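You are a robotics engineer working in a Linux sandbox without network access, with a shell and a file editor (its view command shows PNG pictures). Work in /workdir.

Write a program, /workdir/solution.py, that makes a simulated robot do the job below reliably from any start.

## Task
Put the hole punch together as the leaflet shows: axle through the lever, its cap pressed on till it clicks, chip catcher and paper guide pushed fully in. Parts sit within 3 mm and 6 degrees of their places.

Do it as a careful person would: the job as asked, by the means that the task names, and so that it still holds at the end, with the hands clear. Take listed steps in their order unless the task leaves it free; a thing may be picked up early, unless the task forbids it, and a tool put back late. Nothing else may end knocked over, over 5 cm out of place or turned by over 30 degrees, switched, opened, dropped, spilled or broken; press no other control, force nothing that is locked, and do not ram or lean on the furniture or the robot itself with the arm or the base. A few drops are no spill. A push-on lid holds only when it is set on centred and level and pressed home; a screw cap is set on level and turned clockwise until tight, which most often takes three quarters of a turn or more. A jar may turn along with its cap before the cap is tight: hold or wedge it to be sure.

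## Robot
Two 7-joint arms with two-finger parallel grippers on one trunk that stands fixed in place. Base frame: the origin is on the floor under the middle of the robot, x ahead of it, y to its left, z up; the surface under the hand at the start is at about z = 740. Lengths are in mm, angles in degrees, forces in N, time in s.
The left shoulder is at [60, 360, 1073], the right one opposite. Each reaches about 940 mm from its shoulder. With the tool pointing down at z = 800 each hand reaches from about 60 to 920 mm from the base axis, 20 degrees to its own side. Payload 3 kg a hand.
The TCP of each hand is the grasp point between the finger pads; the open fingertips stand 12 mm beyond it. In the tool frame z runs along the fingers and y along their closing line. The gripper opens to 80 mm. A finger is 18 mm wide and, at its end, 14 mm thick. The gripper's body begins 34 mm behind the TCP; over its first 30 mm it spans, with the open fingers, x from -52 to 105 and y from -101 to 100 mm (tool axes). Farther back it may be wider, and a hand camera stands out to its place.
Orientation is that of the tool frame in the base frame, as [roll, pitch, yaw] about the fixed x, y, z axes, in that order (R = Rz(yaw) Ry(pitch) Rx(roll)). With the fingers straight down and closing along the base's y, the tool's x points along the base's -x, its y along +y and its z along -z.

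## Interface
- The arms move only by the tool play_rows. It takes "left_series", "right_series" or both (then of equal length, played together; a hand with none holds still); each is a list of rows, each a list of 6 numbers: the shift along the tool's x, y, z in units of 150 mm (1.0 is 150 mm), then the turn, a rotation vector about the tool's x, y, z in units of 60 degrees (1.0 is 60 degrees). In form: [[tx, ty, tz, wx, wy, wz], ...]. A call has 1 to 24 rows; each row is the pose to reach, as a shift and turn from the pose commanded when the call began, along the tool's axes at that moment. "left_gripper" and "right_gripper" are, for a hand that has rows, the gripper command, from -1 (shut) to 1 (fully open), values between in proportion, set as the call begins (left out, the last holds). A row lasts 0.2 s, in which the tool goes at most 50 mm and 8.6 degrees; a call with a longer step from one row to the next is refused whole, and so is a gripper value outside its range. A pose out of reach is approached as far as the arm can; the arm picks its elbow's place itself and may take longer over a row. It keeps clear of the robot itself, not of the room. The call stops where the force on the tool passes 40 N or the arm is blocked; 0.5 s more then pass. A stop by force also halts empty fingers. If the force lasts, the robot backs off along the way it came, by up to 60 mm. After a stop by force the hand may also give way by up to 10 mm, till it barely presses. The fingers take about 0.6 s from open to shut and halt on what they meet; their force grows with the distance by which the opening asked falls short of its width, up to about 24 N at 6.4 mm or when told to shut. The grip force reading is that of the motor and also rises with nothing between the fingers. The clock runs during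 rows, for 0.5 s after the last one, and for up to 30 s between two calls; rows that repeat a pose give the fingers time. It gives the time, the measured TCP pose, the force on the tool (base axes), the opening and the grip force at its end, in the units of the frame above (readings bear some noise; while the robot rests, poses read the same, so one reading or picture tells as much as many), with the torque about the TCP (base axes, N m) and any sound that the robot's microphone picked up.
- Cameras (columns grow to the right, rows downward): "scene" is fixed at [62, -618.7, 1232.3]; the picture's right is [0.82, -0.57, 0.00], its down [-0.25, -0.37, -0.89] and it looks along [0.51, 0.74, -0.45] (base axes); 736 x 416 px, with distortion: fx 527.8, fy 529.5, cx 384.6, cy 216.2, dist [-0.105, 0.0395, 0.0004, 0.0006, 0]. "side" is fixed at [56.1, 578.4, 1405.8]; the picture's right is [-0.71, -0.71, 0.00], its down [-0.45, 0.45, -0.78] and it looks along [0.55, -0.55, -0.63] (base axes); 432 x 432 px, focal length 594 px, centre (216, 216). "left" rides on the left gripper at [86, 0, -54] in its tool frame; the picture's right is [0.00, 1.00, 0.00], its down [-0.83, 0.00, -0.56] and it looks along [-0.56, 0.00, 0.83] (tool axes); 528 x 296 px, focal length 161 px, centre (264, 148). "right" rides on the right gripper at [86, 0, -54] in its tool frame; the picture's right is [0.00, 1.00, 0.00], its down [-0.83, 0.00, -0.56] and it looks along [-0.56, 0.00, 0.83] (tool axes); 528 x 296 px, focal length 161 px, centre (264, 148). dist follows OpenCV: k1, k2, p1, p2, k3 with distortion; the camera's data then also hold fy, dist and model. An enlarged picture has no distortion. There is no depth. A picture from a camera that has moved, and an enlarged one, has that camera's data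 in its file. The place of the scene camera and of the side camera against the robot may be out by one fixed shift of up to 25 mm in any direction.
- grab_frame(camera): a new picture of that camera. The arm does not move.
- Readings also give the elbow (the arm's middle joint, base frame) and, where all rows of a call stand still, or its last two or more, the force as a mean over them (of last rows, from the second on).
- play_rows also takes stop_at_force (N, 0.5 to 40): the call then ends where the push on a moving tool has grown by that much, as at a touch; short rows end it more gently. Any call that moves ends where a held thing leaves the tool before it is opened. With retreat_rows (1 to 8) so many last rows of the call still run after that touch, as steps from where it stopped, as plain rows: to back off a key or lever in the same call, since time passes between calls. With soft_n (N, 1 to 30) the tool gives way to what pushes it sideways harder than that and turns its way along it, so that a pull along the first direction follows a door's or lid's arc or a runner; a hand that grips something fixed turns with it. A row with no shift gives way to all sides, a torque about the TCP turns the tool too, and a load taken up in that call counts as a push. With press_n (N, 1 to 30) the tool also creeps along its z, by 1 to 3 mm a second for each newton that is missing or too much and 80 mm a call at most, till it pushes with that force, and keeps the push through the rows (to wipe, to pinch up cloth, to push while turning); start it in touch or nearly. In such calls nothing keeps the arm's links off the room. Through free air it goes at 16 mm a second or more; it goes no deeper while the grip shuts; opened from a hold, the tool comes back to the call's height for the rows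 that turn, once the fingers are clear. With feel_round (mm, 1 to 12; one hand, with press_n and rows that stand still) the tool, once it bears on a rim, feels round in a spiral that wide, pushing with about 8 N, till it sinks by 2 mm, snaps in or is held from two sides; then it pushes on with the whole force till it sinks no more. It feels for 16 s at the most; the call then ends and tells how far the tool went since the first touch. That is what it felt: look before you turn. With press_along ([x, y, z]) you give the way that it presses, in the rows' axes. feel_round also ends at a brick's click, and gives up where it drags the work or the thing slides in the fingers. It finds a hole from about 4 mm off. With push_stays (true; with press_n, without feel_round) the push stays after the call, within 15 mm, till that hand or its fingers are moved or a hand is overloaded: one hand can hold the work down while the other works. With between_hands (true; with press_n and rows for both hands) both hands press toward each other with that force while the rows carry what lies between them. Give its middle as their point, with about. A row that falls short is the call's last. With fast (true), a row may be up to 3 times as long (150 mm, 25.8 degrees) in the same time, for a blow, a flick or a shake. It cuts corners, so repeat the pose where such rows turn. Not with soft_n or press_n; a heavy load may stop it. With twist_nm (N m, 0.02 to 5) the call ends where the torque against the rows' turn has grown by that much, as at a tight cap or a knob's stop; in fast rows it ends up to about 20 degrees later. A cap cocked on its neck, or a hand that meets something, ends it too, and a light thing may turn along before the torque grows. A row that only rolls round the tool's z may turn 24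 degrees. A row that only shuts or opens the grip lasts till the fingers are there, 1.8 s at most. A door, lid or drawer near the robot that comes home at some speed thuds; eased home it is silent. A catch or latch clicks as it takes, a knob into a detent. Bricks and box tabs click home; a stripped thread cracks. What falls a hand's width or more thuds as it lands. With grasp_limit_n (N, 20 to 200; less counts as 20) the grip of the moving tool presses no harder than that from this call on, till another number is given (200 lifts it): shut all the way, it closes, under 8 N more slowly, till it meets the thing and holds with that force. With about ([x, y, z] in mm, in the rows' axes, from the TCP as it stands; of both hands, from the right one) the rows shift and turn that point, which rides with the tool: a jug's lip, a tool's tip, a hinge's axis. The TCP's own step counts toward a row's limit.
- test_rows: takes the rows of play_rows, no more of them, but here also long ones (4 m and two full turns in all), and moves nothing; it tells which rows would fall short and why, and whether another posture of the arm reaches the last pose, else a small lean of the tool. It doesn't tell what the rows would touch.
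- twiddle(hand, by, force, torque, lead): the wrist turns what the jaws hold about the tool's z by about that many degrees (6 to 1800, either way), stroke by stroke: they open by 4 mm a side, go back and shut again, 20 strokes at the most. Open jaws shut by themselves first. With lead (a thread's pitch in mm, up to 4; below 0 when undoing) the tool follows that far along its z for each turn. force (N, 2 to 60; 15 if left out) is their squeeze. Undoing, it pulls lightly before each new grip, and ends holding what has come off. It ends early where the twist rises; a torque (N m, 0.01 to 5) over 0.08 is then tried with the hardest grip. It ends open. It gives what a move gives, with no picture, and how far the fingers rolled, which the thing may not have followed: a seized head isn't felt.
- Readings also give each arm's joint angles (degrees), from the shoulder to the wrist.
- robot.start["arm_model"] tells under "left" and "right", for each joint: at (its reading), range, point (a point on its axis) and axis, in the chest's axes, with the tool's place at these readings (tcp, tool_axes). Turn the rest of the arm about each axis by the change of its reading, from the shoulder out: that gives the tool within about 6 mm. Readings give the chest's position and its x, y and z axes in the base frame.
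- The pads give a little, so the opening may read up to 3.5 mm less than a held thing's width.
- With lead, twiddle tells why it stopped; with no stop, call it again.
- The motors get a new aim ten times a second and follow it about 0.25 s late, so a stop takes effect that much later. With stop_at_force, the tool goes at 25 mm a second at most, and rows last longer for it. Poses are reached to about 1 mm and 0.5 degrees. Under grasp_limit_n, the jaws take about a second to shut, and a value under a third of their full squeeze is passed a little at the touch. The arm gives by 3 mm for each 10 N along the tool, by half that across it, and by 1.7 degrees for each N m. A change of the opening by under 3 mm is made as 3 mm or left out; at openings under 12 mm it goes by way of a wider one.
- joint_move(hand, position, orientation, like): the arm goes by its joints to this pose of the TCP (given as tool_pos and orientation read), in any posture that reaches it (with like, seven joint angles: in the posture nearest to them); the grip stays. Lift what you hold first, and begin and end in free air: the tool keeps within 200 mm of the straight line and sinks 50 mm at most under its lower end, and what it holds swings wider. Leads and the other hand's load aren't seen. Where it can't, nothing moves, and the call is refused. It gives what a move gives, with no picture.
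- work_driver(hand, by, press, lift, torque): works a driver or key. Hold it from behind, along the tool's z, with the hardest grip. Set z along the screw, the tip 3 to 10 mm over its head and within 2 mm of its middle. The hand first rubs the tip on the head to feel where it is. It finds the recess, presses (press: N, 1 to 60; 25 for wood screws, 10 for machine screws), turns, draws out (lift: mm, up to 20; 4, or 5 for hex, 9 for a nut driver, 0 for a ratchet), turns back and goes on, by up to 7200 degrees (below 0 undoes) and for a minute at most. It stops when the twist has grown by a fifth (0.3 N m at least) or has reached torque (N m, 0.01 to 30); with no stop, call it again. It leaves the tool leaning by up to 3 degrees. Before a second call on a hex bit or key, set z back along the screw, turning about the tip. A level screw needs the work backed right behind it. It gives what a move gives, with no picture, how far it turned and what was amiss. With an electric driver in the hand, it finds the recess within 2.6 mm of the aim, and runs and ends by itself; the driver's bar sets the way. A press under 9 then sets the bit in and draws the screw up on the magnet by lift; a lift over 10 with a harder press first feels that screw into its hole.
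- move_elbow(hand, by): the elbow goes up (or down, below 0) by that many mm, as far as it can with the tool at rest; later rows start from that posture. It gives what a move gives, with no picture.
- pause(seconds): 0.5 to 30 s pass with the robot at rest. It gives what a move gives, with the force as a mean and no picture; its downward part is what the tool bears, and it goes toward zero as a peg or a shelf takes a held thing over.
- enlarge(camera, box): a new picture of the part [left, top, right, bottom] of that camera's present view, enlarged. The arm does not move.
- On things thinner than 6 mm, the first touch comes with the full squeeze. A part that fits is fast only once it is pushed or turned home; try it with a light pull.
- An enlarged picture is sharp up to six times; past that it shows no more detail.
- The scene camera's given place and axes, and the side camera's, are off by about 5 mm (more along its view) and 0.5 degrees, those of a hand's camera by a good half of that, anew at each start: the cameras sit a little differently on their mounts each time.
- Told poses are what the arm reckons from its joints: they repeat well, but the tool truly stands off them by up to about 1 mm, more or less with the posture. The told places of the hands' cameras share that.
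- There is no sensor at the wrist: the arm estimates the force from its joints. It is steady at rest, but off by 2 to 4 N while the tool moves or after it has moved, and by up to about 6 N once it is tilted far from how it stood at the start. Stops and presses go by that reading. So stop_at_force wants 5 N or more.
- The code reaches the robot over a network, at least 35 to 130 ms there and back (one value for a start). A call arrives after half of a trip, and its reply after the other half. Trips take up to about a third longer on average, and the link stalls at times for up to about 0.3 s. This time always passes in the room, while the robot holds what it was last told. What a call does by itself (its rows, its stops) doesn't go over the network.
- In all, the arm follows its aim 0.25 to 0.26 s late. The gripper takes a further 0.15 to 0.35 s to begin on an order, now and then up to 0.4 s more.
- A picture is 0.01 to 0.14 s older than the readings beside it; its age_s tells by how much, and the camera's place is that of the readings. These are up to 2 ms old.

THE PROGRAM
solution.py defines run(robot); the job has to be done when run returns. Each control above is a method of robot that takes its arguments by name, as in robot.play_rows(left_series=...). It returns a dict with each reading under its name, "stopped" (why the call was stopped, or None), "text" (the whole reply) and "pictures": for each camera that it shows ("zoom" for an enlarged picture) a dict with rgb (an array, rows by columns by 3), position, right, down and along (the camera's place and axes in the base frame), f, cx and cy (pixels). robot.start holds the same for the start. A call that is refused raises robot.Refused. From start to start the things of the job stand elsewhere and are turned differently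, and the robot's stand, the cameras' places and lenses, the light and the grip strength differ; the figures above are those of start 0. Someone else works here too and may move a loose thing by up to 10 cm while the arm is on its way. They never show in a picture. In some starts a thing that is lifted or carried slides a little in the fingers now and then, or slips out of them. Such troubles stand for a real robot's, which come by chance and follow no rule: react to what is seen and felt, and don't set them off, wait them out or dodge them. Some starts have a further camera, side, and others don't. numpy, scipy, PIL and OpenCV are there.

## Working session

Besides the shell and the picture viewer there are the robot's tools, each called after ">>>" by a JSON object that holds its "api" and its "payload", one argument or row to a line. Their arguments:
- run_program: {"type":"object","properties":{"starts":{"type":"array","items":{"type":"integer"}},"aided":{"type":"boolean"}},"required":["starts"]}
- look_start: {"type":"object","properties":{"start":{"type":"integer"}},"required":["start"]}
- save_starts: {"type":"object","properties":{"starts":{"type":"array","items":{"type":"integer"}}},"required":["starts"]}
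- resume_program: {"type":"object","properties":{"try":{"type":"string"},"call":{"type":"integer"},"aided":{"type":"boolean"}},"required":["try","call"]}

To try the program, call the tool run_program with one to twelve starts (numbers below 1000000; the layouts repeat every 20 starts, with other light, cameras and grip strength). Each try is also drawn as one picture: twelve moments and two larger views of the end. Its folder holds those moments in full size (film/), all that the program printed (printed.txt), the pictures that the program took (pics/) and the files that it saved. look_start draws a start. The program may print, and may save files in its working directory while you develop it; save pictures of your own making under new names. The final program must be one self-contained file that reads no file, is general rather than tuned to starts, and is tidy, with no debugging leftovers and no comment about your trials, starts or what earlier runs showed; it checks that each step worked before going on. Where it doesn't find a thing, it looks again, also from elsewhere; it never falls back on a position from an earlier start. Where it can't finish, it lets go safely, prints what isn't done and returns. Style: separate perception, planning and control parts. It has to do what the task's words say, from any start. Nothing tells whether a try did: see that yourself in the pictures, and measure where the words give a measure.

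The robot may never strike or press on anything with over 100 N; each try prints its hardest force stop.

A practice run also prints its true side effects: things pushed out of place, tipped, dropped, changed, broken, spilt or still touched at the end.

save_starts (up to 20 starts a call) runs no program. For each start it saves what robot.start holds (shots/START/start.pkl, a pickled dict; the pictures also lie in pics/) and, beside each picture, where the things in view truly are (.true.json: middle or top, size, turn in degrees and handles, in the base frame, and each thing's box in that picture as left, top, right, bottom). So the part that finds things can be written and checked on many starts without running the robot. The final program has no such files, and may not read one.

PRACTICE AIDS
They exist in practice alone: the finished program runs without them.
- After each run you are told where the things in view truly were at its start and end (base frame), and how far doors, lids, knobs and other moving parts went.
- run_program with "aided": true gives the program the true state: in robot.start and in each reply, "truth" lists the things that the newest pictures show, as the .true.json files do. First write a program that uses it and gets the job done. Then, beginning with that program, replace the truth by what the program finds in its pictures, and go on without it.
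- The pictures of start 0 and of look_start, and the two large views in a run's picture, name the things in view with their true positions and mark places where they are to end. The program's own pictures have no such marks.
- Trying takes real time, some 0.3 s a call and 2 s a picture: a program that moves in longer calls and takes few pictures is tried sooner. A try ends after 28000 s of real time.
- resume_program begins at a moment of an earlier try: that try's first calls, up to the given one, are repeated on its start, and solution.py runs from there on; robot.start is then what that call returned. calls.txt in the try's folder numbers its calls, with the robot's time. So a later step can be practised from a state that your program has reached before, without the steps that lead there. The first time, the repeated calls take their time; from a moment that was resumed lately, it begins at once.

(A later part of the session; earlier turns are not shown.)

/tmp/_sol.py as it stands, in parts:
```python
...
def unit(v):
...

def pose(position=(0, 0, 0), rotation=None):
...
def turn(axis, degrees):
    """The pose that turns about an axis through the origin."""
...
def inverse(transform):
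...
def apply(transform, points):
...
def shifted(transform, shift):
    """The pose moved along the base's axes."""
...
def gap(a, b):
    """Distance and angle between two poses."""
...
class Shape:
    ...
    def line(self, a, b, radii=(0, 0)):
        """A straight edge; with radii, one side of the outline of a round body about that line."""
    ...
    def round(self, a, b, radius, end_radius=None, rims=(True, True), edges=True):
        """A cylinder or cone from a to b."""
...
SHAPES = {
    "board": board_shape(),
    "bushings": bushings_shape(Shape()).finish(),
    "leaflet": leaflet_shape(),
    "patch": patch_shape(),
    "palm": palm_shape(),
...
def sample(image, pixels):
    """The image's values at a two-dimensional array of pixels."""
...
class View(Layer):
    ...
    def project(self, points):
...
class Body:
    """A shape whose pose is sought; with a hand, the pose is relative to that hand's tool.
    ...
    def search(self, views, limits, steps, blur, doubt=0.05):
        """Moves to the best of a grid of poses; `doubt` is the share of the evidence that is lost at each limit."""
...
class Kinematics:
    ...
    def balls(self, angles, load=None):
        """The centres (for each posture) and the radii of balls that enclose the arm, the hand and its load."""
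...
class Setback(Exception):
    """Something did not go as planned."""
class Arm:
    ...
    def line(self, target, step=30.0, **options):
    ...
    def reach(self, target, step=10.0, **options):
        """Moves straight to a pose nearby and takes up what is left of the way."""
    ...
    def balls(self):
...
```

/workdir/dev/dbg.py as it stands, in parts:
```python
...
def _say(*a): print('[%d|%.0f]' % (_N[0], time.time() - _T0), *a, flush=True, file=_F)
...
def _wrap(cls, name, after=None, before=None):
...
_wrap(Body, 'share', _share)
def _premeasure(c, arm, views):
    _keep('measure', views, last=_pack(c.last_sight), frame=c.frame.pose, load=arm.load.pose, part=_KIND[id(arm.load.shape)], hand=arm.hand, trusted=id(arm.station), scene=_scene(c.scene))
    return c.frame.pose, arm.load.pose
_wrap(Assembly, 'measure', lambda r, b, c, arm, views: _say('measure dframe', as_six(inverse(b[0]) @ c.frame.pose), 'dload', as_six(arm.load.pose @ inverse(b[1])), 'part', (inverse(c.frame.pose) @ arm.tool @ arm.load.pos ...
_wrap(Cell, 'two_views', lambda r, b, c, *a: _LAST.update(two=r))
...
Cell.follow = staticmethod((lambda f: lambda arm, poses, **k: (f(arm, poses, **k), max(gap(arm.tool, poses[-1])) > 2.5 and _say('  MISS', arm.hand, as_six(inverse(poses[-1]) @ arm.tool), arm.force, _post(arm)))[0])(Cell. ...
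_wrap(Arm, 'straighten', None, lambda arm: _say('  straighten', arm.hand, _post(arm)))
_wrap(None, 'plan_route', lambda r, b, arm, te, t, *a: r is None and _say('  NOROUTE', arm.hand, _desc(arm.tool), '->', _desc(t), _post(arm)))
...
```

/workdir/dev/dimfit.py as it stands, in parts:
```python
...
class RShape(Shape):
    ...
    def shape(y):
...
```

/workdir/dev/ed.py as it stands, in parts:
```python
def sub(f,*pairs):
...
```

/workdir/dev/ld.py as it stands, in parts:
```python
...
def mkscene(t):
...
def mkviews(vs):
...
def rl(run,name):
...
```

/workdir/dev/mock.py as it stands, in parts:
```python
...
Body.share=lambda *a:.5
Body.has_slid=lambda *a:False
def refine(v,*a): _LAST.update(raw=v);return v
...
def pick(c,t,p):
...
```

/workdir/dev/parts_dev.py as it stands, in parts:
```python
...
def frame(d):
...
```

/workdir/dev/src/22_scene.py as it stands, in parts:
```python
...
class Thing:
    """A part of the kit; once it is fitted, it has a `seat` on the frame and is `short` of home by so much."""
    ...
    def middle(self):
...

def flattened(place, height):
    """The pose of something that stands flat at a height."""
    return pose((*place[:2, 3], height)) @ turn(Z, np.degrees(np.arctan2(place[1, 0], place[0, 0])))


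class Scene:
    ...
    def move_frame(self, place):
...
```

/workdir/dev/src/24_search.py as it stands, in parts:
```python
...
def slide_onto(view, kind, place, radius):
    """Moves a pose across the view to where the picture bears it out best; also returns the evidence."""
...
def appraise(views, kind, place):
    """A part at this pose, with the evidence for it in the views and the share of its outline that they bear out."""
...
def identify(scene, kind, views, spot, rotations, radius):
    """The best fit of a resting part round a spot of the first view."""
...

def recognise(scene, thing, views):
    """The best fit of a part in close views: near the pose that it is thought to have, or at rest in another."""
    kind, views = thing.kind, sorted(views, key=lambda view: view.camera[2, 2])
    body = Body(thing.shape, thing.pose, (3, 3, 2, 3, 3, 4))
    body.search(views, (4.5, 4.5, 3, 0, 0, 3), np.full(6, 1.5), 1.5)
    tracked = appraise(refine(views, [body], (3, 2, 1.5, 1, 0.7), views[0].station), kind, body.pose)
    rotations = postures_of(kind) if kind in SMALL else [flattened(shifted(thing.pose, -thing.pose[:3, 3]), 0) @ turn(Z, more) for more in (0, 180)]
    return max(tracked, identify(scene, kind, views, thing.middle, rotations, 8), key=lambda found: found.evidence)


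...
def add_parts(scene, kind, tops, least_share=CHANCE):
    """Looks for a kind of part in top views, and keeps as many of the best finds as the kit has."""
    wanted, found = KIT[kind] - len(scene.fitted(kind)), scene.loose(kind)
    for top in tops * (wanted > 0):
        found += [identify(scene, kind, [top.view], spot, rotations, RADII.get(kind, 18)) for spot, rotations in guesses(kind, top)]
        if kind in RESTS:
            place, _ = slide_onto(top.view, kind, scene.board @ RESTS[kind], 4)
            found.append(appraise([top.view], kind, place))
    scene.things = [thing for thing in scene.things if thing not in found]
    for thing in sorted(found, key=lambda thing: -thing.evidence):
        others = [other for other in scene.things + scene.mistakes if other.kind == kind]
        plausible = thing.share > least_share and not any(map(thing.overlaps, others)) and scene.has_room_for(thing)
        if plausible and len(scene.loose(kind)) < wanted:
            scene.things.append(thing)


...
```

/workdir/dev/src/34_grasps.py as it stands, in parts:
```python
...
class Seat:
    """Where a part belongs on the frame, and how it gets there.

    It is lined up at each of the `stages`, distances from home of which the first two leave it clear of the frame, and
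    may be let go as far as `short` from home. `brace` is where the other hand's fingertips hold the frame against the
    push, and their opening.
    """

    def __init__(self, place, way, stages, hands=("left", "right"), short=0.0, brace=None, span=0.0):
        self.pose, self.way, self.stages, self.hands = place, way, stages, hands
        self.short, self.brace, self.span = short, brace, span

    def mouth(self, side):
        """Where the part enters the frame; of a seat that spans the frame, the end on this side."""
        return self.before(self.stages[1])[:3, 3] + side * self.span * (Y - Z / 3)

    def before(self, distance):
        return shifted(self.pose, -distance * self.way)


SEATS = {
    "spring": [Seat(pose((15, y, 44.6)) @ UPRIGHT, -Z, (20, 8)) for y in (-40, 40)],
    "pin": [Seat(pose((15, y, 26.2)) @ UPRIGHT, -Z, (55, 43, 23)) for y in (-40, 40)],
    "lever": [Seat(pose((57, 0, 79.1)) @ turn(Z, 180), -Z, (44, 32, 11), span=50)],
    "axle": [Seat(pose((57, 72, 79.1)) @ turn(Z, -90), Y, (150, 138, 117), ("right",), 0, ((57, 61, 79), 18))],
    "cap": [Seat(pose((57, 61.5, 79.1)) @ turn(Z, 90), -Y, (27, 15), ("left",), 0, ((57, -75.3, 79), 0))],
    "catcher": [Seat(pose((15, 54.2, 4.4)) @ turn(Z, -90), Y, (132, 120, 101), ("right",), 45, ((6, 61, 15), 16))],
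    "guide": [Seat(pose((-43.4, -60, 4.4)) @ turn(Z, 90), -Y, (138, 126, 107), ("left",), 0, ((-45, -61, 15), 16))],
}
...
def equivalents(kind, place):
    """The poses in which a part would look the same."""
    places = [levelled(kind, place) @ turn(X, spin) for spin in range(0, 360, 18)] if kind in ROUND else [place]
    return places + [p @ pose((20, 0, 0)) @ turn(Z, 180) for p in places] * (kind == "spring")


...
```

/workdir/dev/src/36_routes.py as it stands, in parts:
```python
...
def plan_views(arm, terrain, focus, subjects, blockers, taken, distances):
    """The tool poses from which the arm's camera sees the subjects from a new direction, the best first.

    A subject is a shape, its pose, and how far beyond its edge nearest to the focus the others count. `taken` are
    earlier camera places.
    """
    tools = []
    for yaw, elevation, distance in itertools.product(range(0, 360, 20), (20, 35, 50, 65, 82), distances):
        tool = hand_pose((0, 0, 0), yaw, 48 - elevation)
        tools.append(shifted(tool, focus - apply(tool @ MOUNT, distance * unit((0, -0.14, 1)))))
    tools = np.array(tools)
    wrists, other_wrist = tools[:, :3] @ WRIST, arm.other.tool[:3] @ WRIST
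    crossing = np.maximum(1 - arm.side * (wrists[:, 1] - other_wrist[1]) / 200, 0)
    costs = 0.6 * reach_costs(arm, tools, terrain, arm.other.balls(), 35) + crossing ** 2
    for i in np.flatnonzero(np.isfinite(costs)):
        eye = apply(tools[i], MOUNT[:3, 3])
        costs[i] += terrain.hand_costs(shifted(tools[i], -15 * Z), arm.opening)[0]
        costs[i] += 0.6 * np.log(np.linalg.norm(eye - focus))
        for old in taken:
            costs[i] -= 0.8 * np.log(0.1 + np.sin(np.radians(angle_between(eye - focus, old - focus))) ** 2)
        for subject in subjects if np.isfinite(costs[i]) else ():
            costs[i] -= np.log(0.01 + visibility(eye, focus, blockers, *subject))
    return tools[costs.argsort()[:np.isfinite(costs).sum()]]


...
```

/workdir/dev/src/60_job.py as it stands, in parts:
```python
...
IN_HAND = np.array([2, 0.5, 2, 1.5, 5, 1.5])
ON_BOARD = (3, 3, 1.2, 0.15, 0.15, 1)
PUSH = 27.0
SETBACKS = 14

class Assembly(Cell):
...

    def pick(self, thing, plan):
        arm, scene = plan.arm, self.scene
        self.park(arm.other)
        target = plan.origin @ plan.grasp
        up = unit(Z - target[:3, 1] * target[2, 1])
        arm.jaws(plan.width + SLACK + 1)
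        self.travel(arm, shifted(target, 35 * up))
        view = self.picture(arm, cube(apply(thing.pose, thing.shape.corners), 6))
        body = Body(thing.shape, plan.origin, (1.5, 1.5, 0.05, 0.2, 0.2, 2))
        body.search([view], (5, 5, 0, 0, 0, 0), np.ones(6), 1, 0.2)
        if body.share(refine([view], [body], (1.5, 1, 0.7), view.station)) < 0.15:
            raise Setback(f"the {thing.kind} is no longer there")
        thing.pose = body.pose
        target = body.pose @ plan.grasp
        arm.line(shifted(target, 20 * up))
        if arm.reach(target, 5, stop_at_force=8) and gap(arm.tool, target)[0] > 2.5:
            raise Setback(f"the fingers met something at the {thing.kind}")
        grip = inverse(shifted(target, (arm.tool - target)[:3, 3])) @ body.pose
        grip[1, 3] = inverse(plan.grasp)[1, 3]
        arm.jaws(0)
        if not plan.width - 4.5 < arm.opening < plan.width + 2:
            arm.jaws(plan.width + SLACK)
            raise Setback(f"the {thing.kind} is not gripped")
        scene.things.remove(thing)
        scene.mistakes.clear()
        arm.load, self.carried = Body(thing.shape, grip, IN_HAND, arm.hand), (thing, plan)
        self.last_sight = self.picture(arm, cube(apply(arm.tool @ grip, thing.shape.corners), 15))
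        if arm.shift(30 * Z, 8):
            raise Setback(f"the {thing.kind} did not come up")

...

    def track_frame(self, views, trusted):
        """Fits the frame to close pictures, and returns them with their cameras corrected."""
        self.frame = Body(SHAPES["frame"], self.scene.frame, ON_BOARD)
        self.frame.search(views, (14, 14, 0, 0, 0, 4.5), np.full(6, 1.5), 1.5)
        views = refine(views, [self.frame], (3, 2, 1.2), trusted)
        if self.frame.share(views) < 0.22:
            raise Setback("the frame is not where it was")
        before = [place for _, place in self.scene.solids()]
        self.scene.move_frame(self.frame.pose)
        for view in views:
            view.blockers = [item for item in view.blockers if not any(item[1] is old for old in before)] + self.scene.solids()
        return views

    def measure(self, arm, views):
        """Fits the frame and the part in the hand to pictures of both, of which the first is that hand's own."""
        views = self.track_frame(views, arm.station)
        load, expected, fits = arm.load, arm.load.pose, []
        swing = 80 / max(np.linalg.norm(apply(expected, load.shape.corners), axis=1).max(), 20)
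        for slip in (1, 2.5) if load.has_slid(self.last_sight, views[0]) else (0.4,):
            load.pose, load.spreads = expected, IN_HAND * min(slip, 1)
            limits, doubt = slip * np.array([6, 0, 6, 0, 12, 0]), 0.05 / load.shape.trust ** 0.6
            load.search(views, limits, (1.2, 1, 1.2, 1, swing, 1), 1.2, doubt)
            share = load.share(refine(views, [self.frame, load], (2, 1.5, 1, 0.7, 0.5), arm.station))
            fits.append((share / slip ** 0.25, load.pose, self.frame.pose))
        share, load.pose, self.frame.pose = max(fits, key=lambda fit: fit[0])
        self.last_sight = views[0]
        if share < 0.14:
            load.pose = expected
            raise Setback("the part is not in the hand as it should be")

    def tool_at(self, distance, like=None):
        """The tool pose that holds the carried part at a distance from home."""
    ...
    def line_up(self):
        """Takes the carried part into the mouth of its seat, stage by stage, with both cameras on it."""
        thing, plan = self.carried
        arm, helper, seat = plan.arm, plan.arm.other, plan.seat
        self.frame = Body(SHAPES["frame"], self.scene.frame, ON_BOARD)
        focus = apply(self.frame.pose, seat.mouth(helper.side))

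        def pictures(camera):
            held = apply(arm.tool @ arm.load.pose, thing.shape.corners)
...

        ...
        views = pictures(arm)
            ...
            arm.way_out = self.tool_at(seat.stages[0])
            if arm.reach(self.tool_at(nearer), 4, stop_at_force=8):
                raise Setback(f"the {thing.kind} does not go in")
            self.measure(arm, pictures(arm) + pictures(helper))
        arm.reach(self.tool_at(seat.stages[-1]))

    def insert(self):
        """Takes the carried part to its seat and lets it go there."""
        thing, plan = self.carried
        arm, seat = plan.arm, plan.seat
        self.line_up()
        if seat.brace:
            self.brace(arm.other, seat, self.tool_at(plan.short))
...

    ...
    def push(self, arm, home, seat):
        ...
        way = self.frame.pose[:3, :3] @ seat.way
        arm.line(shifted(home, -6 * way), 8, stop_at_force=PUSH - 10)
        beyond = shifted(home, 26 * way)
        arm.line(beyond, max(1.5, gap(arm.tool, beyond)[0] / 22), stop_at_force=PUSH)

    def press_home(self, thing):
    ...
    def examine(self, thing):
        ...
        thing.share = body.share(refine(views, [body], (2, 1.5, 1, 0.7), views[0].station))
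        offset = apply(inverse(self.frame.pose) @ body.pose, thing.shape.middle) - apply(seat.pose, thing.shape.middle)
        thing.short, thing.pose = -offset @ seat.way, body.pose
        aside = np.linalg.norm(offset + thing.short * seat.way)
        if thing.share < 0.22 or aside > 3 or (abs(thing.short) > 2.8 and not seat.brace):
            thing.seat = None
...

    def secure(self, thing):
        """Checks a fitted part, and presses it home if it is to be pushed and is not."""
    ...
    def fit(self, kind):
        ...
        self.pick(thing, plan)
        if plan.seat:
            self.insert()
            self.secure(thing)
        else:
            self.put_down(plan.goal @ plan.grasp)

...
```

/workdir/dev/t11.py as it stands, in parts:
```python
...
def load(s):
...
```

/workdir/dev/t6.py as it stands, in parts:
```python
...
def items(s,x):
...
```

View /tmp/m.png

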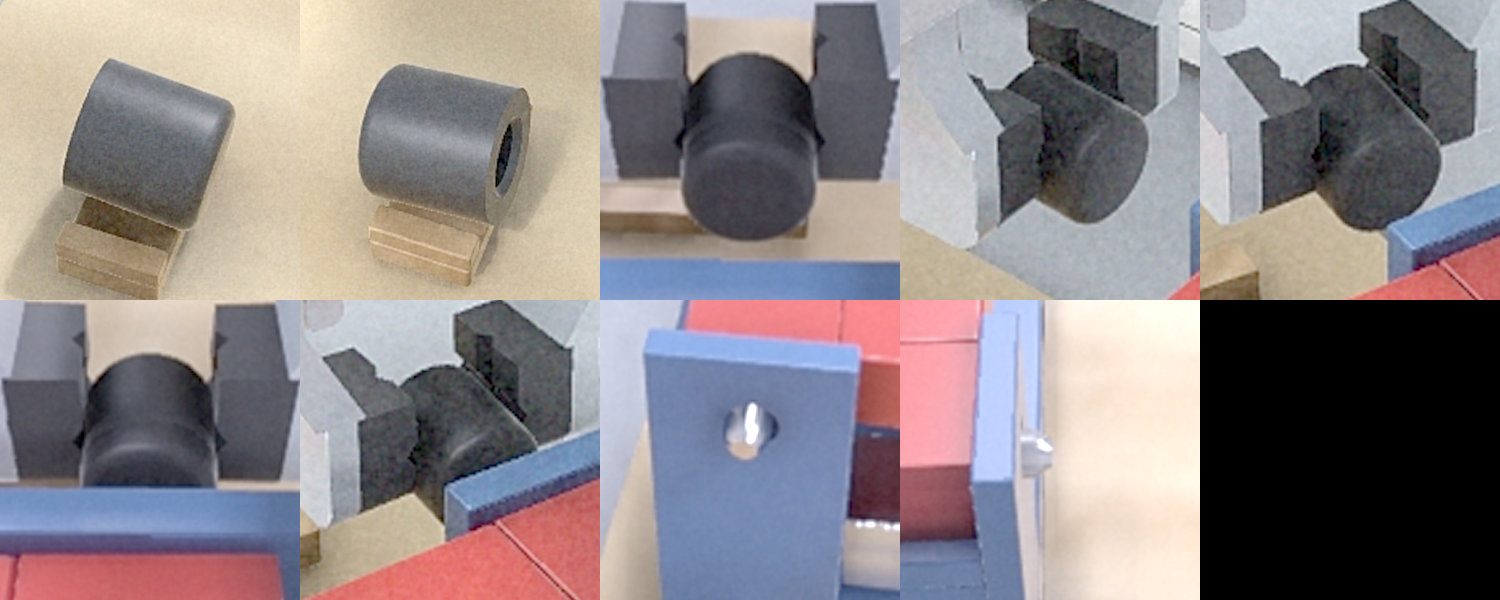

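```bash
cd /workdir/dev; export OMP_NUM_THREADS=1 OPENBLAS_NUM_THREADS=1
python3 - <<'E'
from ed import sub
sub('24_search.py','''def recognise(scene, thing, views):''','''def right_way_round(views, place, expected):
    """The cap's pose or that pose end for end, going by where its dark hole is seen, or else by the expected pose."""
    rings = np.multiply.outer((3, 6.8), [(0, np.cos(t), np.sin(t)) for t in np.arange(16) * np.pi / 8])

    def evidence(option):
        total = 0.02 * option[:3, 0] @ expected[:3, 0]
        for view in views:
            pixels = view.project(apply(slide_onto(view, "cap", option, 2.5)[0], rings))
            inner, outer = np.log(np.median(sample(view.smooth.mean(axis=2), pixels), axis=1) + 2)
            facing = option[:3, 0] @ unit(option[:3, 3] - view.camera[:3, 3])
            total += max(facing - 0.1, 0) * (min(abs(outer - inner), 0.3) - 0.15)
        return total

    return max(place, end_for_end("cap", place), key=evidence)


def recognise(scene, thing, views):''',
'''    return max(tracked, identify(scene, kind, views, thing.middle, rotations, 8), key=lambda found: found.evidence)
''','''    best = max(tracked, identify(scene, kind, views, thing.middle, rotations, 8), key=lambda found: found.evidence)
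    if kind == "cap":
        best.pose = right_way_round(views, best.pose, thing.pose)
    return best
''',
'''            found.append(appraise([top.view], kind, place))
''','''            found.append(appraise([top.view], kind, place))
            found[-1].evidence *= 1.5
''')
sub('22_scene.py','''def flattened(''','''def end_for_end(kind, place):
    return place @ pose(2 * SHAPES[kind].middle[0] * X) @ turn(Z, 180)


def flattened(''')
sub('34_grasps.py','[p @ pose((20, 0, 0)) @ turn(Z, 180) for p in places]','[end_for_end(kind, p) for p in places]',
'''    push, and their opening.
    """

    def __init__(self, place, way, stages, hands=("left", "right"), short=0.0, brace=None, span=0.0):
        self.pose, self.way, self.stages, self.hands = place, way, stages, hands
        self.short, self.brace, self.span = short, brace, span
''','''    push of `force` newtons, and their opening.
    """

    def __init__(self, place, way, stages, hands=("left", "right"), short=0.0, brace=None, force=0.0, span=0.0):
        self.pose, self.way, self.stages, self.hands = place, way, stages, hands
        self.short, self.brace, self.force, self.span = short, brace, force, span
''','((57, 61, 79), 18))','((57, 61, 79), 18), 18)','((57, -75.3, 79), 0))','((57, -75.3, 79), 0), 30)','((6, 61, 15), 16))','((6, 61, 15), 16), 27)','((-45, -61, 15), 16))','((-45, -61, 15), 16), 27)',
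'''    def before(self, distance):
        return shifted(self.pose, -distance * self.way)
''','''    def before(self, distance):
        return shifted(self.pose, -distance * self.way)

    def offsets(self, shape, place):
        """How far a part at a pose on the frame is from home along the way, and how far beside the way."""
        offset = apply(self.pose, shape.middle) - apply(place, shape.middle)
        return offset @ self.way, np.linalg.norm(np.cross(offset, self.way))
''')
sub('36_routes.py','arm.other.balls(), 35)','arm.other.balls(), 55)')
sub('60_job.py','PUSH = 27.0\n','',
'ON_BOARD = (3, 3, 1.2, 0.15, 0.15, 1)','ON_BOARD, SLIDING = (3, 3, 1.2, 0.15, 0.15, 1), (1, 1, 0.05, 0.01, 0.01, 0.5)',
'''    def pick(self, thing, plan):
        arm, scene = plan.arm, self.scene
''','''    def pick(self, thing, plan):
        """Grips a part and lifts it, unless a last look shows it to lie the other way round."""
        arm, scene = plan.arm, self.scene
''',
'''        thing.pose = body.pose
        target = body.pose @ plan.grasp
''','''        thing.pose = right_way_round([view], body.pose, body.pose) if thing.kind == "cap" else body.pose
        if thing.pose is not body.pose:
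            return
        target = body.pose @ plan.grasp
''',
'''    def track_frame(self, views, trusted):
        """Fits the frame to close pictures, and returns them with their cameras corrected."""
        self.frame = Body(SHAPES["frame"], self.scene.frame, ON_BOARD)
        self.frame.search(views, (14, 14, 0, 0, 0, 4.5), np.full(6, 1.5), 1.5)
''','''    def track_frame(self, views, trusted, again=False):
        """Fits the frame to close pictures, and returns them with their cameras corrected."""
        self.frame = Body(SHAPES["frame"], *((self.frame.pose, SLIDING) if again else (self.scene.frame, ON_BOARD)))
        self.frame.search(views, (14, 14, 0, 0, 0, 4.5), np.full(6, 1.5), 1.5, 0.5 if again else 0.05)
''',
'''    def measure(self, arm, views):
        """Fits the frame and the part in the hand to pictures of both, of which the first is that hand's own."""
        views = self.track_frame(views, arm.station)
''','''    def measure(self, arm, views, again=False):
        """Fits the frame and the part in the hand to pictures of both, of which the first is that hand's own."""
        views = self.track_frame(views, arm.station, again)
''','''views[0]) else (0.4,):''','''views[0]) else (0.02 if again else 0.4,):''',
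'''        """Takes the carried part into the mouth of its seat, stage by stage, with both cameras on it."""''',
'''        """Takes the carried part into the mouth of its seat with both cameras on it; tells whether it went in."""''',
'''            if arm.reach(self.tool_at(nearer), 4, stop_at_force=8):
                raise Setback(f"the {thing.kind} does not go in")
            self.measure(arm, pictures(arm) + pictures(helper))
        arm.reach(self.tool_at(seat.stages[-1]))
''','''            if arm.reach(self.tool_at(nearer), 4, stop_at_force=8):
                return False
            self.measure(arm, pictures(arm) + pictures(helper), again=True)
            if seat.offsets(thing.shape, inverse(self.frame.pose) @ arm.tool @ arm.load.pose)[0] > nearer + 4:
                return False
        arm.reach(self.tool_at(seat.stages[-1]))
        return True
''',
'''        self.line_up()
''','''        if not any(self.line_up() for _ in range(3)):
            raise Setback(f"the {thing.kind} does not go in")
''',
'''        arm.line(shifted(home, -6 * way), 8, stop_at_force=PUSH - 10)
        beyond = shifted(home, 26 * way)
        arm.line(beyond, max(1.5, gap(arm.tool, beyond)[0] / 22), stop_at_force=PUSH)
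''','''        arm.line(shifted(home, -6 * way), 8, stop_at_force=17)
        beyond = shifted(home, seat.force * way)
        arm.line(beyond, max(1.5, gap(arm.tool, beyond)[0] / 22), stop_at_force=seat.force)
        self.frame.pose = shifted(self.frame.pose, max((arm.tool - home)[:3, 3] @ way, 0) * way)
        self.scene.move_frame(self.frame.pose)
''',
'''        offset = apply(inverse(self.frame.pose) @ body.pose, thing.shape.middle) - apply(seat.pose, thing.shape.middle)
        thing.short, thing.pose = -offset @ seat.way, body.pose
        aside = np.linalg.norm(offset + thing.short * seat.way)
''','''        thing.pose = body.pose
        thing.short, aside = seat.offsets(thing.shape, inverse(self.frame.pose) @ body.pose)
''',
'''        if plan.seat:
            self.insert()
            self.secure(thing)
        else:
''','''        if self.carried and plan.seat:
            self.insert()
            self.secure(thing)
        elif self.carried:
''')
sub('dbg.py','def _premeasure(c, arm, views):','def _premeasure(c, arm, views, again=False):','lambda r, b, c, arm, views: _say(\'measure','lambda r, b, c, arm, views, **k: _say(\'measure',
"_wrap(Arm, 'straighten'","_wrap(Assembly, 'line_up', lambda r, b, c: r or _say('  NOT IN'))\n_wrap(Arm, 'straighten'")
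sub('mock.py','Body.has_slid=','right_way_round=lambda v,p,e:p\nBody.has_slid=')
E
python3 - <<'E'
from ld import *
import lib
def con(view,option):
    rings = np.multiply.outer((3, 6.8), [(0, np.cos(t), np.sin(t)) for t in np.arange(16) * np.pi / 8])
    pixels = view.project(apply(slide_onto(view, "cap", option, 2.5)[0], rings))
    inner, outer = np.log(np.median(sample(view.smooth.mean(axis=2), pixels), axis=1) + 2)
    return round(option[:3, 0] @ unit(option[:3, 3] - view.camera[:3, 3]),2),round(outer-inner,2)
d=rl('017_start17','v426');vs=mkviews(d['views']);sc=mkscene(d['scene'])
for p in (d['after'],end_for_end('cap',d['after'])): print([con(v,p) for v in vs])
print(d['before'][:3,0],recognise(sc,Thing('cap',d['before']),vs).pose[:3,0])
d=rl('017_start17','v445');vs=mkviews(d['views']+[d['last']])
for v in vs: print(con(v,v.tools['left']@d['load']))
E
python3 - <<'E'
import json,glob
for f in sorted(glob.glob('/workdir/shots/0/pics/*scene.true.json')):
    d=json.load(open(f));d=d if isinstance(d,list) else d.get('things',d)
    for t in d: print({k:v for k,v in t.items() if k in('name','size')})
E
```

```text
[(np.float64(0.14), np.float32(0.03)), (np.float64(-0.26), np.float32(-0.2))]
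[(np.float64(-0.24), np.float32(-0.03)), (np.float64(0.16), np.float32(0.48))]
[-1.    0.02 -0.03] [-0.01  1.   -0.08]
(np.float64(0.76), np.float32(0.06))
(np.float64(0.52), np.float32(0.03))
(np.float64(0.7), np.float32(0.06))
(np.float64(0.76), np.float32(0.06))
{'name': 'return spring', 'size': [14.0, 14.0, 20.0]}
{'name': 'punch pin', 'size': [16.0, 16.0, 48.0]}
{'name': 'return spring', 'size': [14.0, 14.0, 20.0]}
{'name': 'punch pin', 'size': [16.0, 16.0, 48.0]}
{'name': 'punch lever', 'size': [108.0, 153.0, 45.0]}
{'name': 'lever axle', 'size': [18.0, 18.0, 147.0]}
{'name': 'chip catcher', 'size': [131.0, 31.0, 26.0]}
{'name': 'paper guide', 'size': [144.0, 22.0, 28.0]}
{'name': 'axle cap', 'size': [18.0, 18.0, 18.0]}
{'name': 'punch frame', 'size': [122.0, 150.0, 94.0]}
{'name': 'punch kit board', 'size': [580.0, 260.0, 28.0]}
{'name': 'hole punch leaflet', 'size': [420.0, 193.0, 265.0]}
{'name': 'teal t-shirt'}
```

```bash
cd /workdir/dev; export OMP_NUM_THREADS=1 OPENBLAS_NUM_THREADS=1; timeout 500 python3 mock.py 37 | tail -8; python3 rs.py 016_start17 279 'SETBACKS=2'
```

```text
[274|46]   touch right [688 -37 833] lean30@90 yaw90 [0. 0. 0.] q[  6  44  21  98  27  32 -92] d[ 5 -5  3] gap 91
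[290|49] plan catcher right 1.3 [ 485 -104  765] lean2@124 yaw15 -> [646 -91 768] lean0@90 yaw90 g[123.   0.  16.] short 45
[324|51]   touch left [637 100 764] lean50@-90 yaw90 [0. 0. 0.] q[ -7  48  25 108  62  35  45] d[ 8 -6  2] gap 152
[340|54]   touch left [637 100 764] lean50@-90 yaw90 [0. 0. 0.] q[ -7  48  25 107  63  35  45] d[ 8 -6  2] gap 513
[343|54]   touch right [ 646 -114  774] lean20@90 yaw90 [0. 0. 0.] q[  3  42  18 110  18  25 -90] d[ 6 -8  5] gap 144
[360|58] plan guide left 2.9 [417 286 769] lean30@-44 yaw137 -> [587 137 772] lean30@-90 yaw90 g[147.4   0.   20. ] short 0
[392|60]   touch right [586 -26 764] lean50@90 yaw-90 [0. 0. 0.] q[ -1  46  29 112  73  28  40] d[ 8 -6  2] gap 162

resume 016_start17 at 278
```

>>> {"api": "resume_program", "payload": {
  "try": "016_start17",
  "call": 278
}}

```text
start 17: the program ran to its end; ended at 1340 s after 415 calls; force stops 0; side effects: hp base is still touched; picture: runs/018_start17/film.png
truly, at the start (base frame, mm): return spring middle [527.0, 93.0, 758.0], turned 101.0 degrees; punch pin middle [480.0, 104.0, 754.0], turned 40.0 degrees; return spring middle [500.0, 63.0, 758.0], turned -90.0 degrees; punch pin middle [515.0, -207.0, 754.0], turned 53.0 degrees; punch lever middle [665.0, 208.0, 771.0], turned 29.0 degrees; lever axle middle [704.0, -141.0, 766.0], turned -180.0 degrees; chip catcher middle [540.0, -88.0, 761.0], turned -165.0 degrees; paper guide middle [470.0, 235.0, 762.0], turned -43.0 degrees; axle cap middle [579.0, -219.0, 761.0], turned 146.0 degrees; punch frame middle [630.0, 35.0, 795.0], turned -90.0 degrees; punch kit board middle [600.0, 35.0, 754.0], turned -90.0 degrees; teal t-shirt middle [562.0, 477.0, 784.0], its own corners (two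 of the hem, then the upper outer ends) [[570.0, 383.0, 743.0], [544.0, 487.0, 742.0], [691.0, 397.0, 752.0], [503.0, 408.0, 741.0]], the middle of its top edge [594.0, 587.0, 744.0], 12% lying open
truly, at the end (base frame, mm): return spring middle [658.0, 36.0, 803.0], turned -93.0 degrees; punch pin middle [661.0, -43.0, 798.0], turned 86.0 degrees; return spring middle [661.0, -43.0, 803.0], turned -53.0 degrees; punch lever middle [637.0, -3.0, 837.0], turned -88.0 degrees; lever axle middle [701.0, -4.0, 826.0], turned -178.0 degrees; chip catcher middle [659.0, -15.0, 765.0], turned -88.0 degrees; paper guide middle [599.0, 37.0, 766.0], turned -88.0 degrees; axle cap middle [698.0, 69.0, 826.0], turned -178.0 degrees; punch frame middle [644.0, -4.0, 795.0], turned -88.0 degrees; punch kit board middle [600.0, 35.0, 754.0], turned -90.0 degrees; hole punch leaflet middle [910.0, 97.0, 873.0], turned -88.0 degrees; teal t-shirt middle [562.0, 477.0, 784.0], its own corners (two of the hem, then the upper outer ends) [[570.0, 383.0, 743.0], [544.0, 487.0, 742.0], [691.0, 397.0, 752.0], [503.0, 408.0, 741.0]], the middle of its top edge [594.0, 587.0, 744.0], 12% lying open
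Setback: a move was refused: row 1 steps farther than a row can; nothing moved.
Setback: the guide does not go home.
Not done:
```

```bash
cd /workdir/dev; grep -v "face\|slid\|share frame\|reach left" ../runs/018_start17/trace.txt | cut -c1-260 | sed 's/stopped in row \([0-9]*\) ([a-z]* hand): the force on the tool changed by as mu[a-z]*/row\1/'
```

```text
[0|0] cwd /workdir/runs/018_start17 [630.5, 68.9, 952.3]
[285|17] inspect axle True [ 704.78 -141.9   765.41] axis [-0. -1. -0.] share 0.43
[285|17] plan axle right 1.2 [ 705 -214  767] lean0@90 yaw90 -> [686 -39 829] lean0@90 yaw90 g[146.2   0.    2. ] short 0
[289|25]   share axle 0.33 [704.75 -64.71 765.45   0.02   0.02 -90.08]
[294|31]   shut right 17.2 33.5
[306|58]   share axle 0.39 in hand [-145.25    0.21    0.51    1.     -0.     -0.  ]
[306|58] measure dframe [ 1.12  1.33  0.86  0.06 -0.03  0.03] dload [ 1.73 -0.02 -1.45  0.    0.13 -0.09] part [ 54.97 -80.6   80.02   0.    -1.    -0.  ]
[314|66]   share axle 0.30 in hand [-145.25    0.21    0.54    1.     -0.     -0.  ]
[314|66] measure dframe [-0.29 -0.02  0.   -0.    0.   -0.02] dload [ 0.   -0.    0.    0.    0.01 -0.  ] part [ 57.28 -65.76  79.17   0.    -1.    -0.  ]
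[323|80]   share axle 0.11 in hand [-145.25    0.2     0.57    1.     -0.     -0.  ]
[323|80] measure dframe [-0.44 -0.11  0.    0.   -0.   -0.15] dload [-0.    0.    0.    0.    0.01  0.  ] part [ 56.98 -44.29  79.63   0.    -1.    -0.  ]
[332|105]   touch left [687 111 834] lean30@-90 yaw-90 [-0.9  0.5 -1.5] q[  26   39  -10  101   54   44 -113] d[-24  19  -9] gap 178
[333|114]   call right {'stop_at_force': 17} stopped: None [] [686.3 -42.2 827.5] F [ 0.9 -2.   1.8] Fo [-0.8  0.7 -1.5] w 17.2
[334|124]   call right {'stop_at_force': 18} stopped: row15 [] [688.1 -32.5 827.7] F [ 2.5 -2.1  2.6] Fo [-1.3  2.4 -0.1] w 17.2
[342|149]   share axle 0.36 [688.48 112.41 827.87   0.14   0.19 -90.12]
[342|149] examine axle short 0.7 share 0.36 [ 0.73  0.24 -0.15 -0.    0.1  -0.3 ]
[347|163] inspect cap True [ 578.09 -219.13  761.22] axis [0.   1.   0.01] share 0.42
[347|163] plan cap left 1.1 [ 578 -214  769] lean1@90 yaw-90 -> [688 117 835] lean0@-90 yaw-90 g[14.4  0.   8. ] short 0
[352|176]   share cap 0.46 [ 578.55 -229.11  761.12    0.5    -0.52   88.43]
[357|182]   shut left 16.8 34.0
[365|206]   share cap 0.26 in hand [-11.58   0.03   5.49   1.    -0.     0.08]
[365|206] measure dframe [-0.74 -2.47  0.67 -0.05  0.04  0.22] dload [ 3.09  0.02 -1.84 -0.02 -4.76 -0.04] part [56.99 92.9  80.41  0.    1.   -0.08]
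[373|216]   share cap 0.09 in hand [-11.58   0.03   5.5    1.    -0.     0.08]
[373|216] measure dframe [0.03 0.24 0.01 0.   0.   0.02] dload [ 0.  0.  0. -0.  0. -0.] part [56.85 76.62 79.17 -0.    1.   -0.  ]
[377|223]   shut right 0.0 25.7
[381|232]   touch right [689 -50 833] lean30@90 yaw91 [ 2.8 -2.5  1.2] q[ -3  46  29  99  16  31 -87] d[ 14 -17  10] gap 83
[382|235]   call left {'stop_at_force': 17} stopped: None [] [687.2 118.7 833.9] F [-0.4  2.7  0.9] Fo [ 2.5 -4.1  0.9] w 16.6
[383|248]   call left {'stop_at_force': 30} stopped: row19 [] [690.9 104.7 835.2] F [-1.1  1.4  0.1] Fo [ 0.6 -2.9  1.7] w 16.6
[391|272]   share cap 0.45 [690.72  93.82 826.94   0.32  -0.3   89.2 ]
[391|272] examine cap short 0.8 share 0.45 [ 0.83 -0.28 -0.52 -0.   -0.43 -0.15]
[392|275]   MISS left [ 0.23 -2.68  0.27 -0.1  -0.    0.  ] [-0.5 -0.6  0.4] q[  6 -24 -12 137 -13  80 -26] d[-14  -5   5] gap 535
[397|290] inspect catcher True [538.64 -88.13 761.55] axis [-0.96 -0.27 -0.01] share 0.41
[397|291] plan catcher right 1.3 [ 483 -103  764] lean1@-50 yaw15 -> [646 -82 768] lean0@89 yaw89 g[123.   0.  16.] short 45
[401|302]   share catcher 0.36 [ 603.2   -70.82  749.87    1.32   -1.23 -164.71]
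[406|309]   shut right 30.7 33.9
[418|352]   share catcher 0.40 in hand [-122.19    0.15   17.57    1.     -0.     -0.02]
[418|352] measure dframe [ 1.61  1.14  0.71  0.13 -0.18  0.09] dload [ 0.08  0.03 -0.62  0.37  0.97 -0.11] part [ 12.83 -79.33   2.46   0.    -1.     0.02]
[427|363]   share catcher 0.36 in hand [-122.17   -0.     18.02    1.     -0.     -0.02]
[427|369]   share catcher 0.32 in hand [-127.46    0.14   18.18    1.     -0.     -0.02]
[427|369] measure dframe [-0.49 -0.23  0.01 -0.   -0.   -0.07] dload [ 0.01 -0.07  0.39 -0.15  0.03  0.06] part [ 15.94 -66.06   4.2    0.    -1.     0.  ]
[436|391]   share catcher 0.27 in hand [-122.19   -0.01   17.9     1.     -0.     -0.02]
[436|391] measure dframe [ 0.07 -0.02  0.01 -0.   -0.   -0.04] dload [ 0.   -0.   -0.    0.   -0.06  0.  ] part [ 15.   -47.05   4.62  -0.    -1.    -0.  ]
[441|410]   call left {} stopped: None ['left hand out of reach, approached as far as the arm can: row 2 (row 2: the arm would meet the other arm; short by 6.0 mm and 3.0 degrees)'] [499.  -31.6 924.8] F [-0.3 -1.2 -0.6] Fo [ 0.7 -0.6 -0.1] w 15.7
[441|410]    angles [118.8  47.6 -71.9 128.4  55.3  26.1  13.2] [-26.5  59.3  51.5 103.5 -60.5  49.5 -34.6] gap 55
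[441|411] SETBACK a move was refused: row 1 steps farther than a row can; nothing moved
[443|420]   straighten left q[ 126   31 -140  137    9   79  -48] d[-142   17  -16] gap 504
[449|441]   straighten right q[-116   49  124  133  -39   97    1] d[122 -31  32] gap 645
[468|473] survey [634.41  32.29 747.88   0.     0.    -0.49] catcher[372 105 753] 0.49 guide[471 235 762] 0.50
[474|496]   share axle 0.36 [691.24 104.52 827.35  -0.11  -0.07 -90.55]
[474|496] examine axle short 0.6 share 0.36 [ 0.62 -0.26 -0.33 -0.   -0.2   0.26]
[479|509]   share cap 0.47 [691.    93.97 826.98   0.36  -0.35  90.19]
[479|509] examine cap short 0.8 share 0.47 [ 0.84 -0.53 -0.39 -0.   -0.49  0.73]
[483|522] inspect catcher True [370.66 104.9  753.24] axis [ 0. -1.  0.] share 0.43
[483|523] plan catcher right 1.2 [371  47 757] lean1@-168 yaw90 -> [647 -82 768] lean0@89 yaw89 g[123.   0.  16.] short 45
[484|530]   straighten left q[-122   44  126  134  -36   93   -3] d[124 -28  28] gap 629
[487|542]   MISS right [ 0.81  2.25  0.82 -0.19  0.15 -0.17] [1.2 1.6 0. ] q[ 19  29  30 132 -32  26 -15] d[ 22 -25  17] gap 251
[488|543]   share catcher 0.32 [371.53 169.91 740.32  -0.75   0.29 -90.1 ]
[493|550]   shut right 30.6 33.5
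[504|592]   share catcher 0.36 in hand [-122.86    0.08   16.04    1.     -0.      0.  ]
[504|592] measure dframe [ 1.33  1.16  1.17  0.02 -0.12 -0.  ] dload [ 0.08  0.    0.84  1.34 -0.16 -0.2 ] part [ 13.72 -78.72   1.4    0.    -1.    -0.  ]
[513|606]   share catcher 0.34 in hand [-122.87    0.07   15.96    1.     -0.      0.  ]
[513|606] measure dframe [-0.72  1.31 -0.    0.   -0.   -0.31] dload [-0.    0.   -0.01  0.   -0.03  0.  ] part [ 16.78 -66.86   5.41   0.    -1.    -0.  ]
[522|624]   share catcher 0.10 in hand [-122.88    0.07   15.89    1.     -0.      0.  ]
[522|624] measure dframe [ 0.19 -0.92 -0.01  0.   -0.    0.01] dload [-0.    0.   -0.01 -0.   -0.03  0.  ] part [ 15.4  -45.98   4.33  -0.    -1.     0.  ]
[532|706]   touch left [641 110 764] lean50@-90 yaw89 [1.2 2.  0.2] q[-21  54  40 109  45  28  52] d[ 23 -23  11] gap 153
[533|717]   call right {'stop_at_force': 15} stopped: None [] [647.  -79.7 769.8] F [ 0.8 -2.8  1.9] Fo [1.2 2.  0.2] w 30.6
[542|741]   share catcher 0.41 [649.26  44.46 754.92   2.24   0.39 -90.4 ]
[542|741] examine catcher short 43.6 share 0.41 [43.21  0.36  2.23  1.21  1.68  0.26]
[549|758]   touch left [641 110 764] lean50@-90 yaw89 [-0.8  1.2  0.1] q[-21  54  39 109  45  28  53] d[ 22 -23  11] gap 524
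[550|760]   shut right 0.0 26.3
[555|770]   touch right [ 647 -105  770] lean40@89 yaw-91 [ 1.9 -1.   1.3] q[  2  44  18 107  57  32  54] d[ 2 -2  1] gap 127
[556|775]   call right {'stop_at_force': 17} stopped: None [] [647.9 -64.4 770.4] F [ 1.  -2.9  1.8] Fo [0.7 1.3 0.3] w 0.0
[557|793]   call right {'stop_at_force': 27} stopped: None [] [652.4 -46.6 770.2] F [  1.7 -28.7   2.8] Fo [-2.1 18.5 -0.8] w 0.0
[566|821]   share catcher 0.44 [651.89  91.76 751.73   0.74  -1.43 -91.04]
[566|822] examine catcher short 0.4 share 0.44 [ 0.46  1.57 -1.09  1.41 -0.35 -0.9 ]
[572|835] inspect guide True [469.11 234.7  762.37] axis [-0.73  0.68 -0.1 ] share 0.45
[572|835] plan guide left 3.4 [414 286 761] lean36@-37 yaw136 -> [592 126 772] lean30@-90 yaw90 g[147.4   0.   20. ] short 0
[576|843]   share guide 0.48 [522.8  186.32 755.99  -8.61  -2.05 136.87]
[579|847]   shut left 21.4 33.7
[589|868]   share guide 0.40 in hand [117.89  -0.43  91.91  -0.87  -0.    -0.5 ]
[589|868] measure dframe [-0.93 -0.16  0.61  0.11 -0.06 -0.11] dload [ 0.3  -0.01  0.53  1.07 -0.07  0.63] part [-42.12  76.59   4.07  -0.     1.    -0.  ]
[598|877]   share guide 0.43 in hand [117.89  -0.43  91.91  -0.87  -0.    -0.5 ]
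[598|877] measure dframe [ 0.54 -0.4  -0.    0.    0.    0.39] dload [ 0. -0. -0.  0.  0. -0.] part [-43.53  65.85   5.57   0.     1.    -0.01]
[607|888]   share guide 0.35 in hand [117.87  -0.42  91.94  -0.87  -0.    -0.5 ]
[607|888] measure dframe [ 0.13  0.62 -0.   -0.   -0.   -0.28] dload [-0.    0.   -0.   -0.   -0.02  0.  ] part [-43.    46.07   4.92  -0.01   1.    -0.  ]
[616|912]   touch right [590 -37 770] lean30@90 yaw90 [-0.8 -1.4  2.5] q[   2   43   28  116   34   16 -101] d[  6 -10   7] gap 175
[617|919]   call left {'stop_at_force': 17} stopped: row13 [] [592.8 152.5 774.2] F [ 0.7  0.4 -1.2] Fo [-0.8 -2.3  2.1] w 21.3
[618|926]   call left {'stop_at_force': 27} stopped: row9 [] [593.1 146.6 774.6] F [1.8 1.2 0.1] Fo [-0.2 -3.1  0.9] w 21.3
[629|957]   share guide 0.53 [594.3   -1.43 753.74  -1.23  -0.48  90.47]
[629|957] examine guide short 29.9 share 0.53 [29.81 -0.24  0.28 -1.12  0.5   0.22]
[636|972]   touch right [592 -48 767] lean40@91 yaw-90 [ 1.  -2.1  2.8] q[ -2  44  30 114  56  21  56] d[10 -9  5] gap 441
[637|973]   shut left 0.0 24.3
[641|980]   touch left [593 159 774] lean30@-89 yaw-89 [-0.2  0.5 -0.6] q[ -14   38   31  124   35   19 -112] d[ 14 -16  10] gap 129
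[642|983]   call left {'stop_at_force': 17} stopped: row4 [] [594.  151.1 774.4] F [-1.6  1.9  0. ] Fo [ 0.7 -4.5  2.2] w 0.0
[643|991]   call left {'stop_at_force': 27} stopped: row11 [] [594.8 142.8 775.2] F [-0.1  0.5  0.1] Fo [ 1.8 -4.6  2.7] w 0.0
[652|1018]   share guide 0.48 [594.93 -12.38 753.26  -0.66   0.06  89.55]
[652|1018] examine guide short 30.8 share 0.48 [30.67  0.42  0.28 -0.38  0.45 -0.37]
[654|1025]   straighten left q[ 33 -29 -36 136 -22  84 -17] d[-37 -15  15] gap 590
[661|1038]   touch right [594 -59 768] lean40@90 yaw-90 [ 1.5 -1.5  1. ] q[ -2  44  29 115  56  22  55] d[10 -9  5] gap 450
[662|1040]   shut left 0.0 24.6
[665|1046]   touch left [596 148 774] lean30@-90 yaw-90 [ 0.2  1.2 -1.2] q[   1   36   18  121   49   25 -120] d[0 0 0] gap 131
[666|1050]   call left {'stop_at_force': 17} stopped: row4 [] [595.8 140.3 774. ] F [-1.1  0.4  0.1] Fo [ 1.3 -4.6  2.7] w 0.0
[667|1058]   call left {'stop_at_force': 27} stopped: row10 [] [596.4 134.3 774.7] F [-0.4  2.7  0.7] Fo [ 0.3 -3.2  1.1] w 0.0
[676|1085]   share guide 0.47 [597.86 -23.63 753.45  -0.74   0.05  90.71]
[676|1085] examine guide short 30.8 share 0.47 [30.72  0.4   0.41 -0.44  0.49 -0.5 ]
[678|1091]   straighten left q[ 34 -29 -36 136 -23  84 -16] d[-38 -15  15] gap 593
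[685|1103]   touch right [598 -71 767] lean40@92 yaw-89 [ 1.2 -2.3  1.6] q[ -3  43  28 114  55  24  55] d[10 -9  5] gap 461
[686|1104]   shut left 0.0 24.2
[688|1109]   touch left [595 137 774] lean30@-89 yaw-89 [ 0.   1.5 -0.5] q[   2   36   18  121   50   23 -119] d[0 0 0] gap 131
[689|1113]   call left {'stop_at_force': 17} stopped: row4 [] [595.9 129.  773.4] F [ 0.8  1.7 -0.5] Fo [ 1.9 -3.1  2.4] w 0.0
[690|1120]   call left {'stop_at_force': 27} stopped: row10 [] [595.8 121.6 774.6] F [0.  1.6 0.4] Fo [ 0.5 -3.7  3.4] w 0.0
[692|1127] SETBACK the guide does not go home
```

```bash
cd /workdir/runs; python3 -c "
import cv2
im=cv2.imread('018_start17/film.png');cv2.imwrite('/tmp/m.png',im[615:985])"
```

```text
(no output)
```

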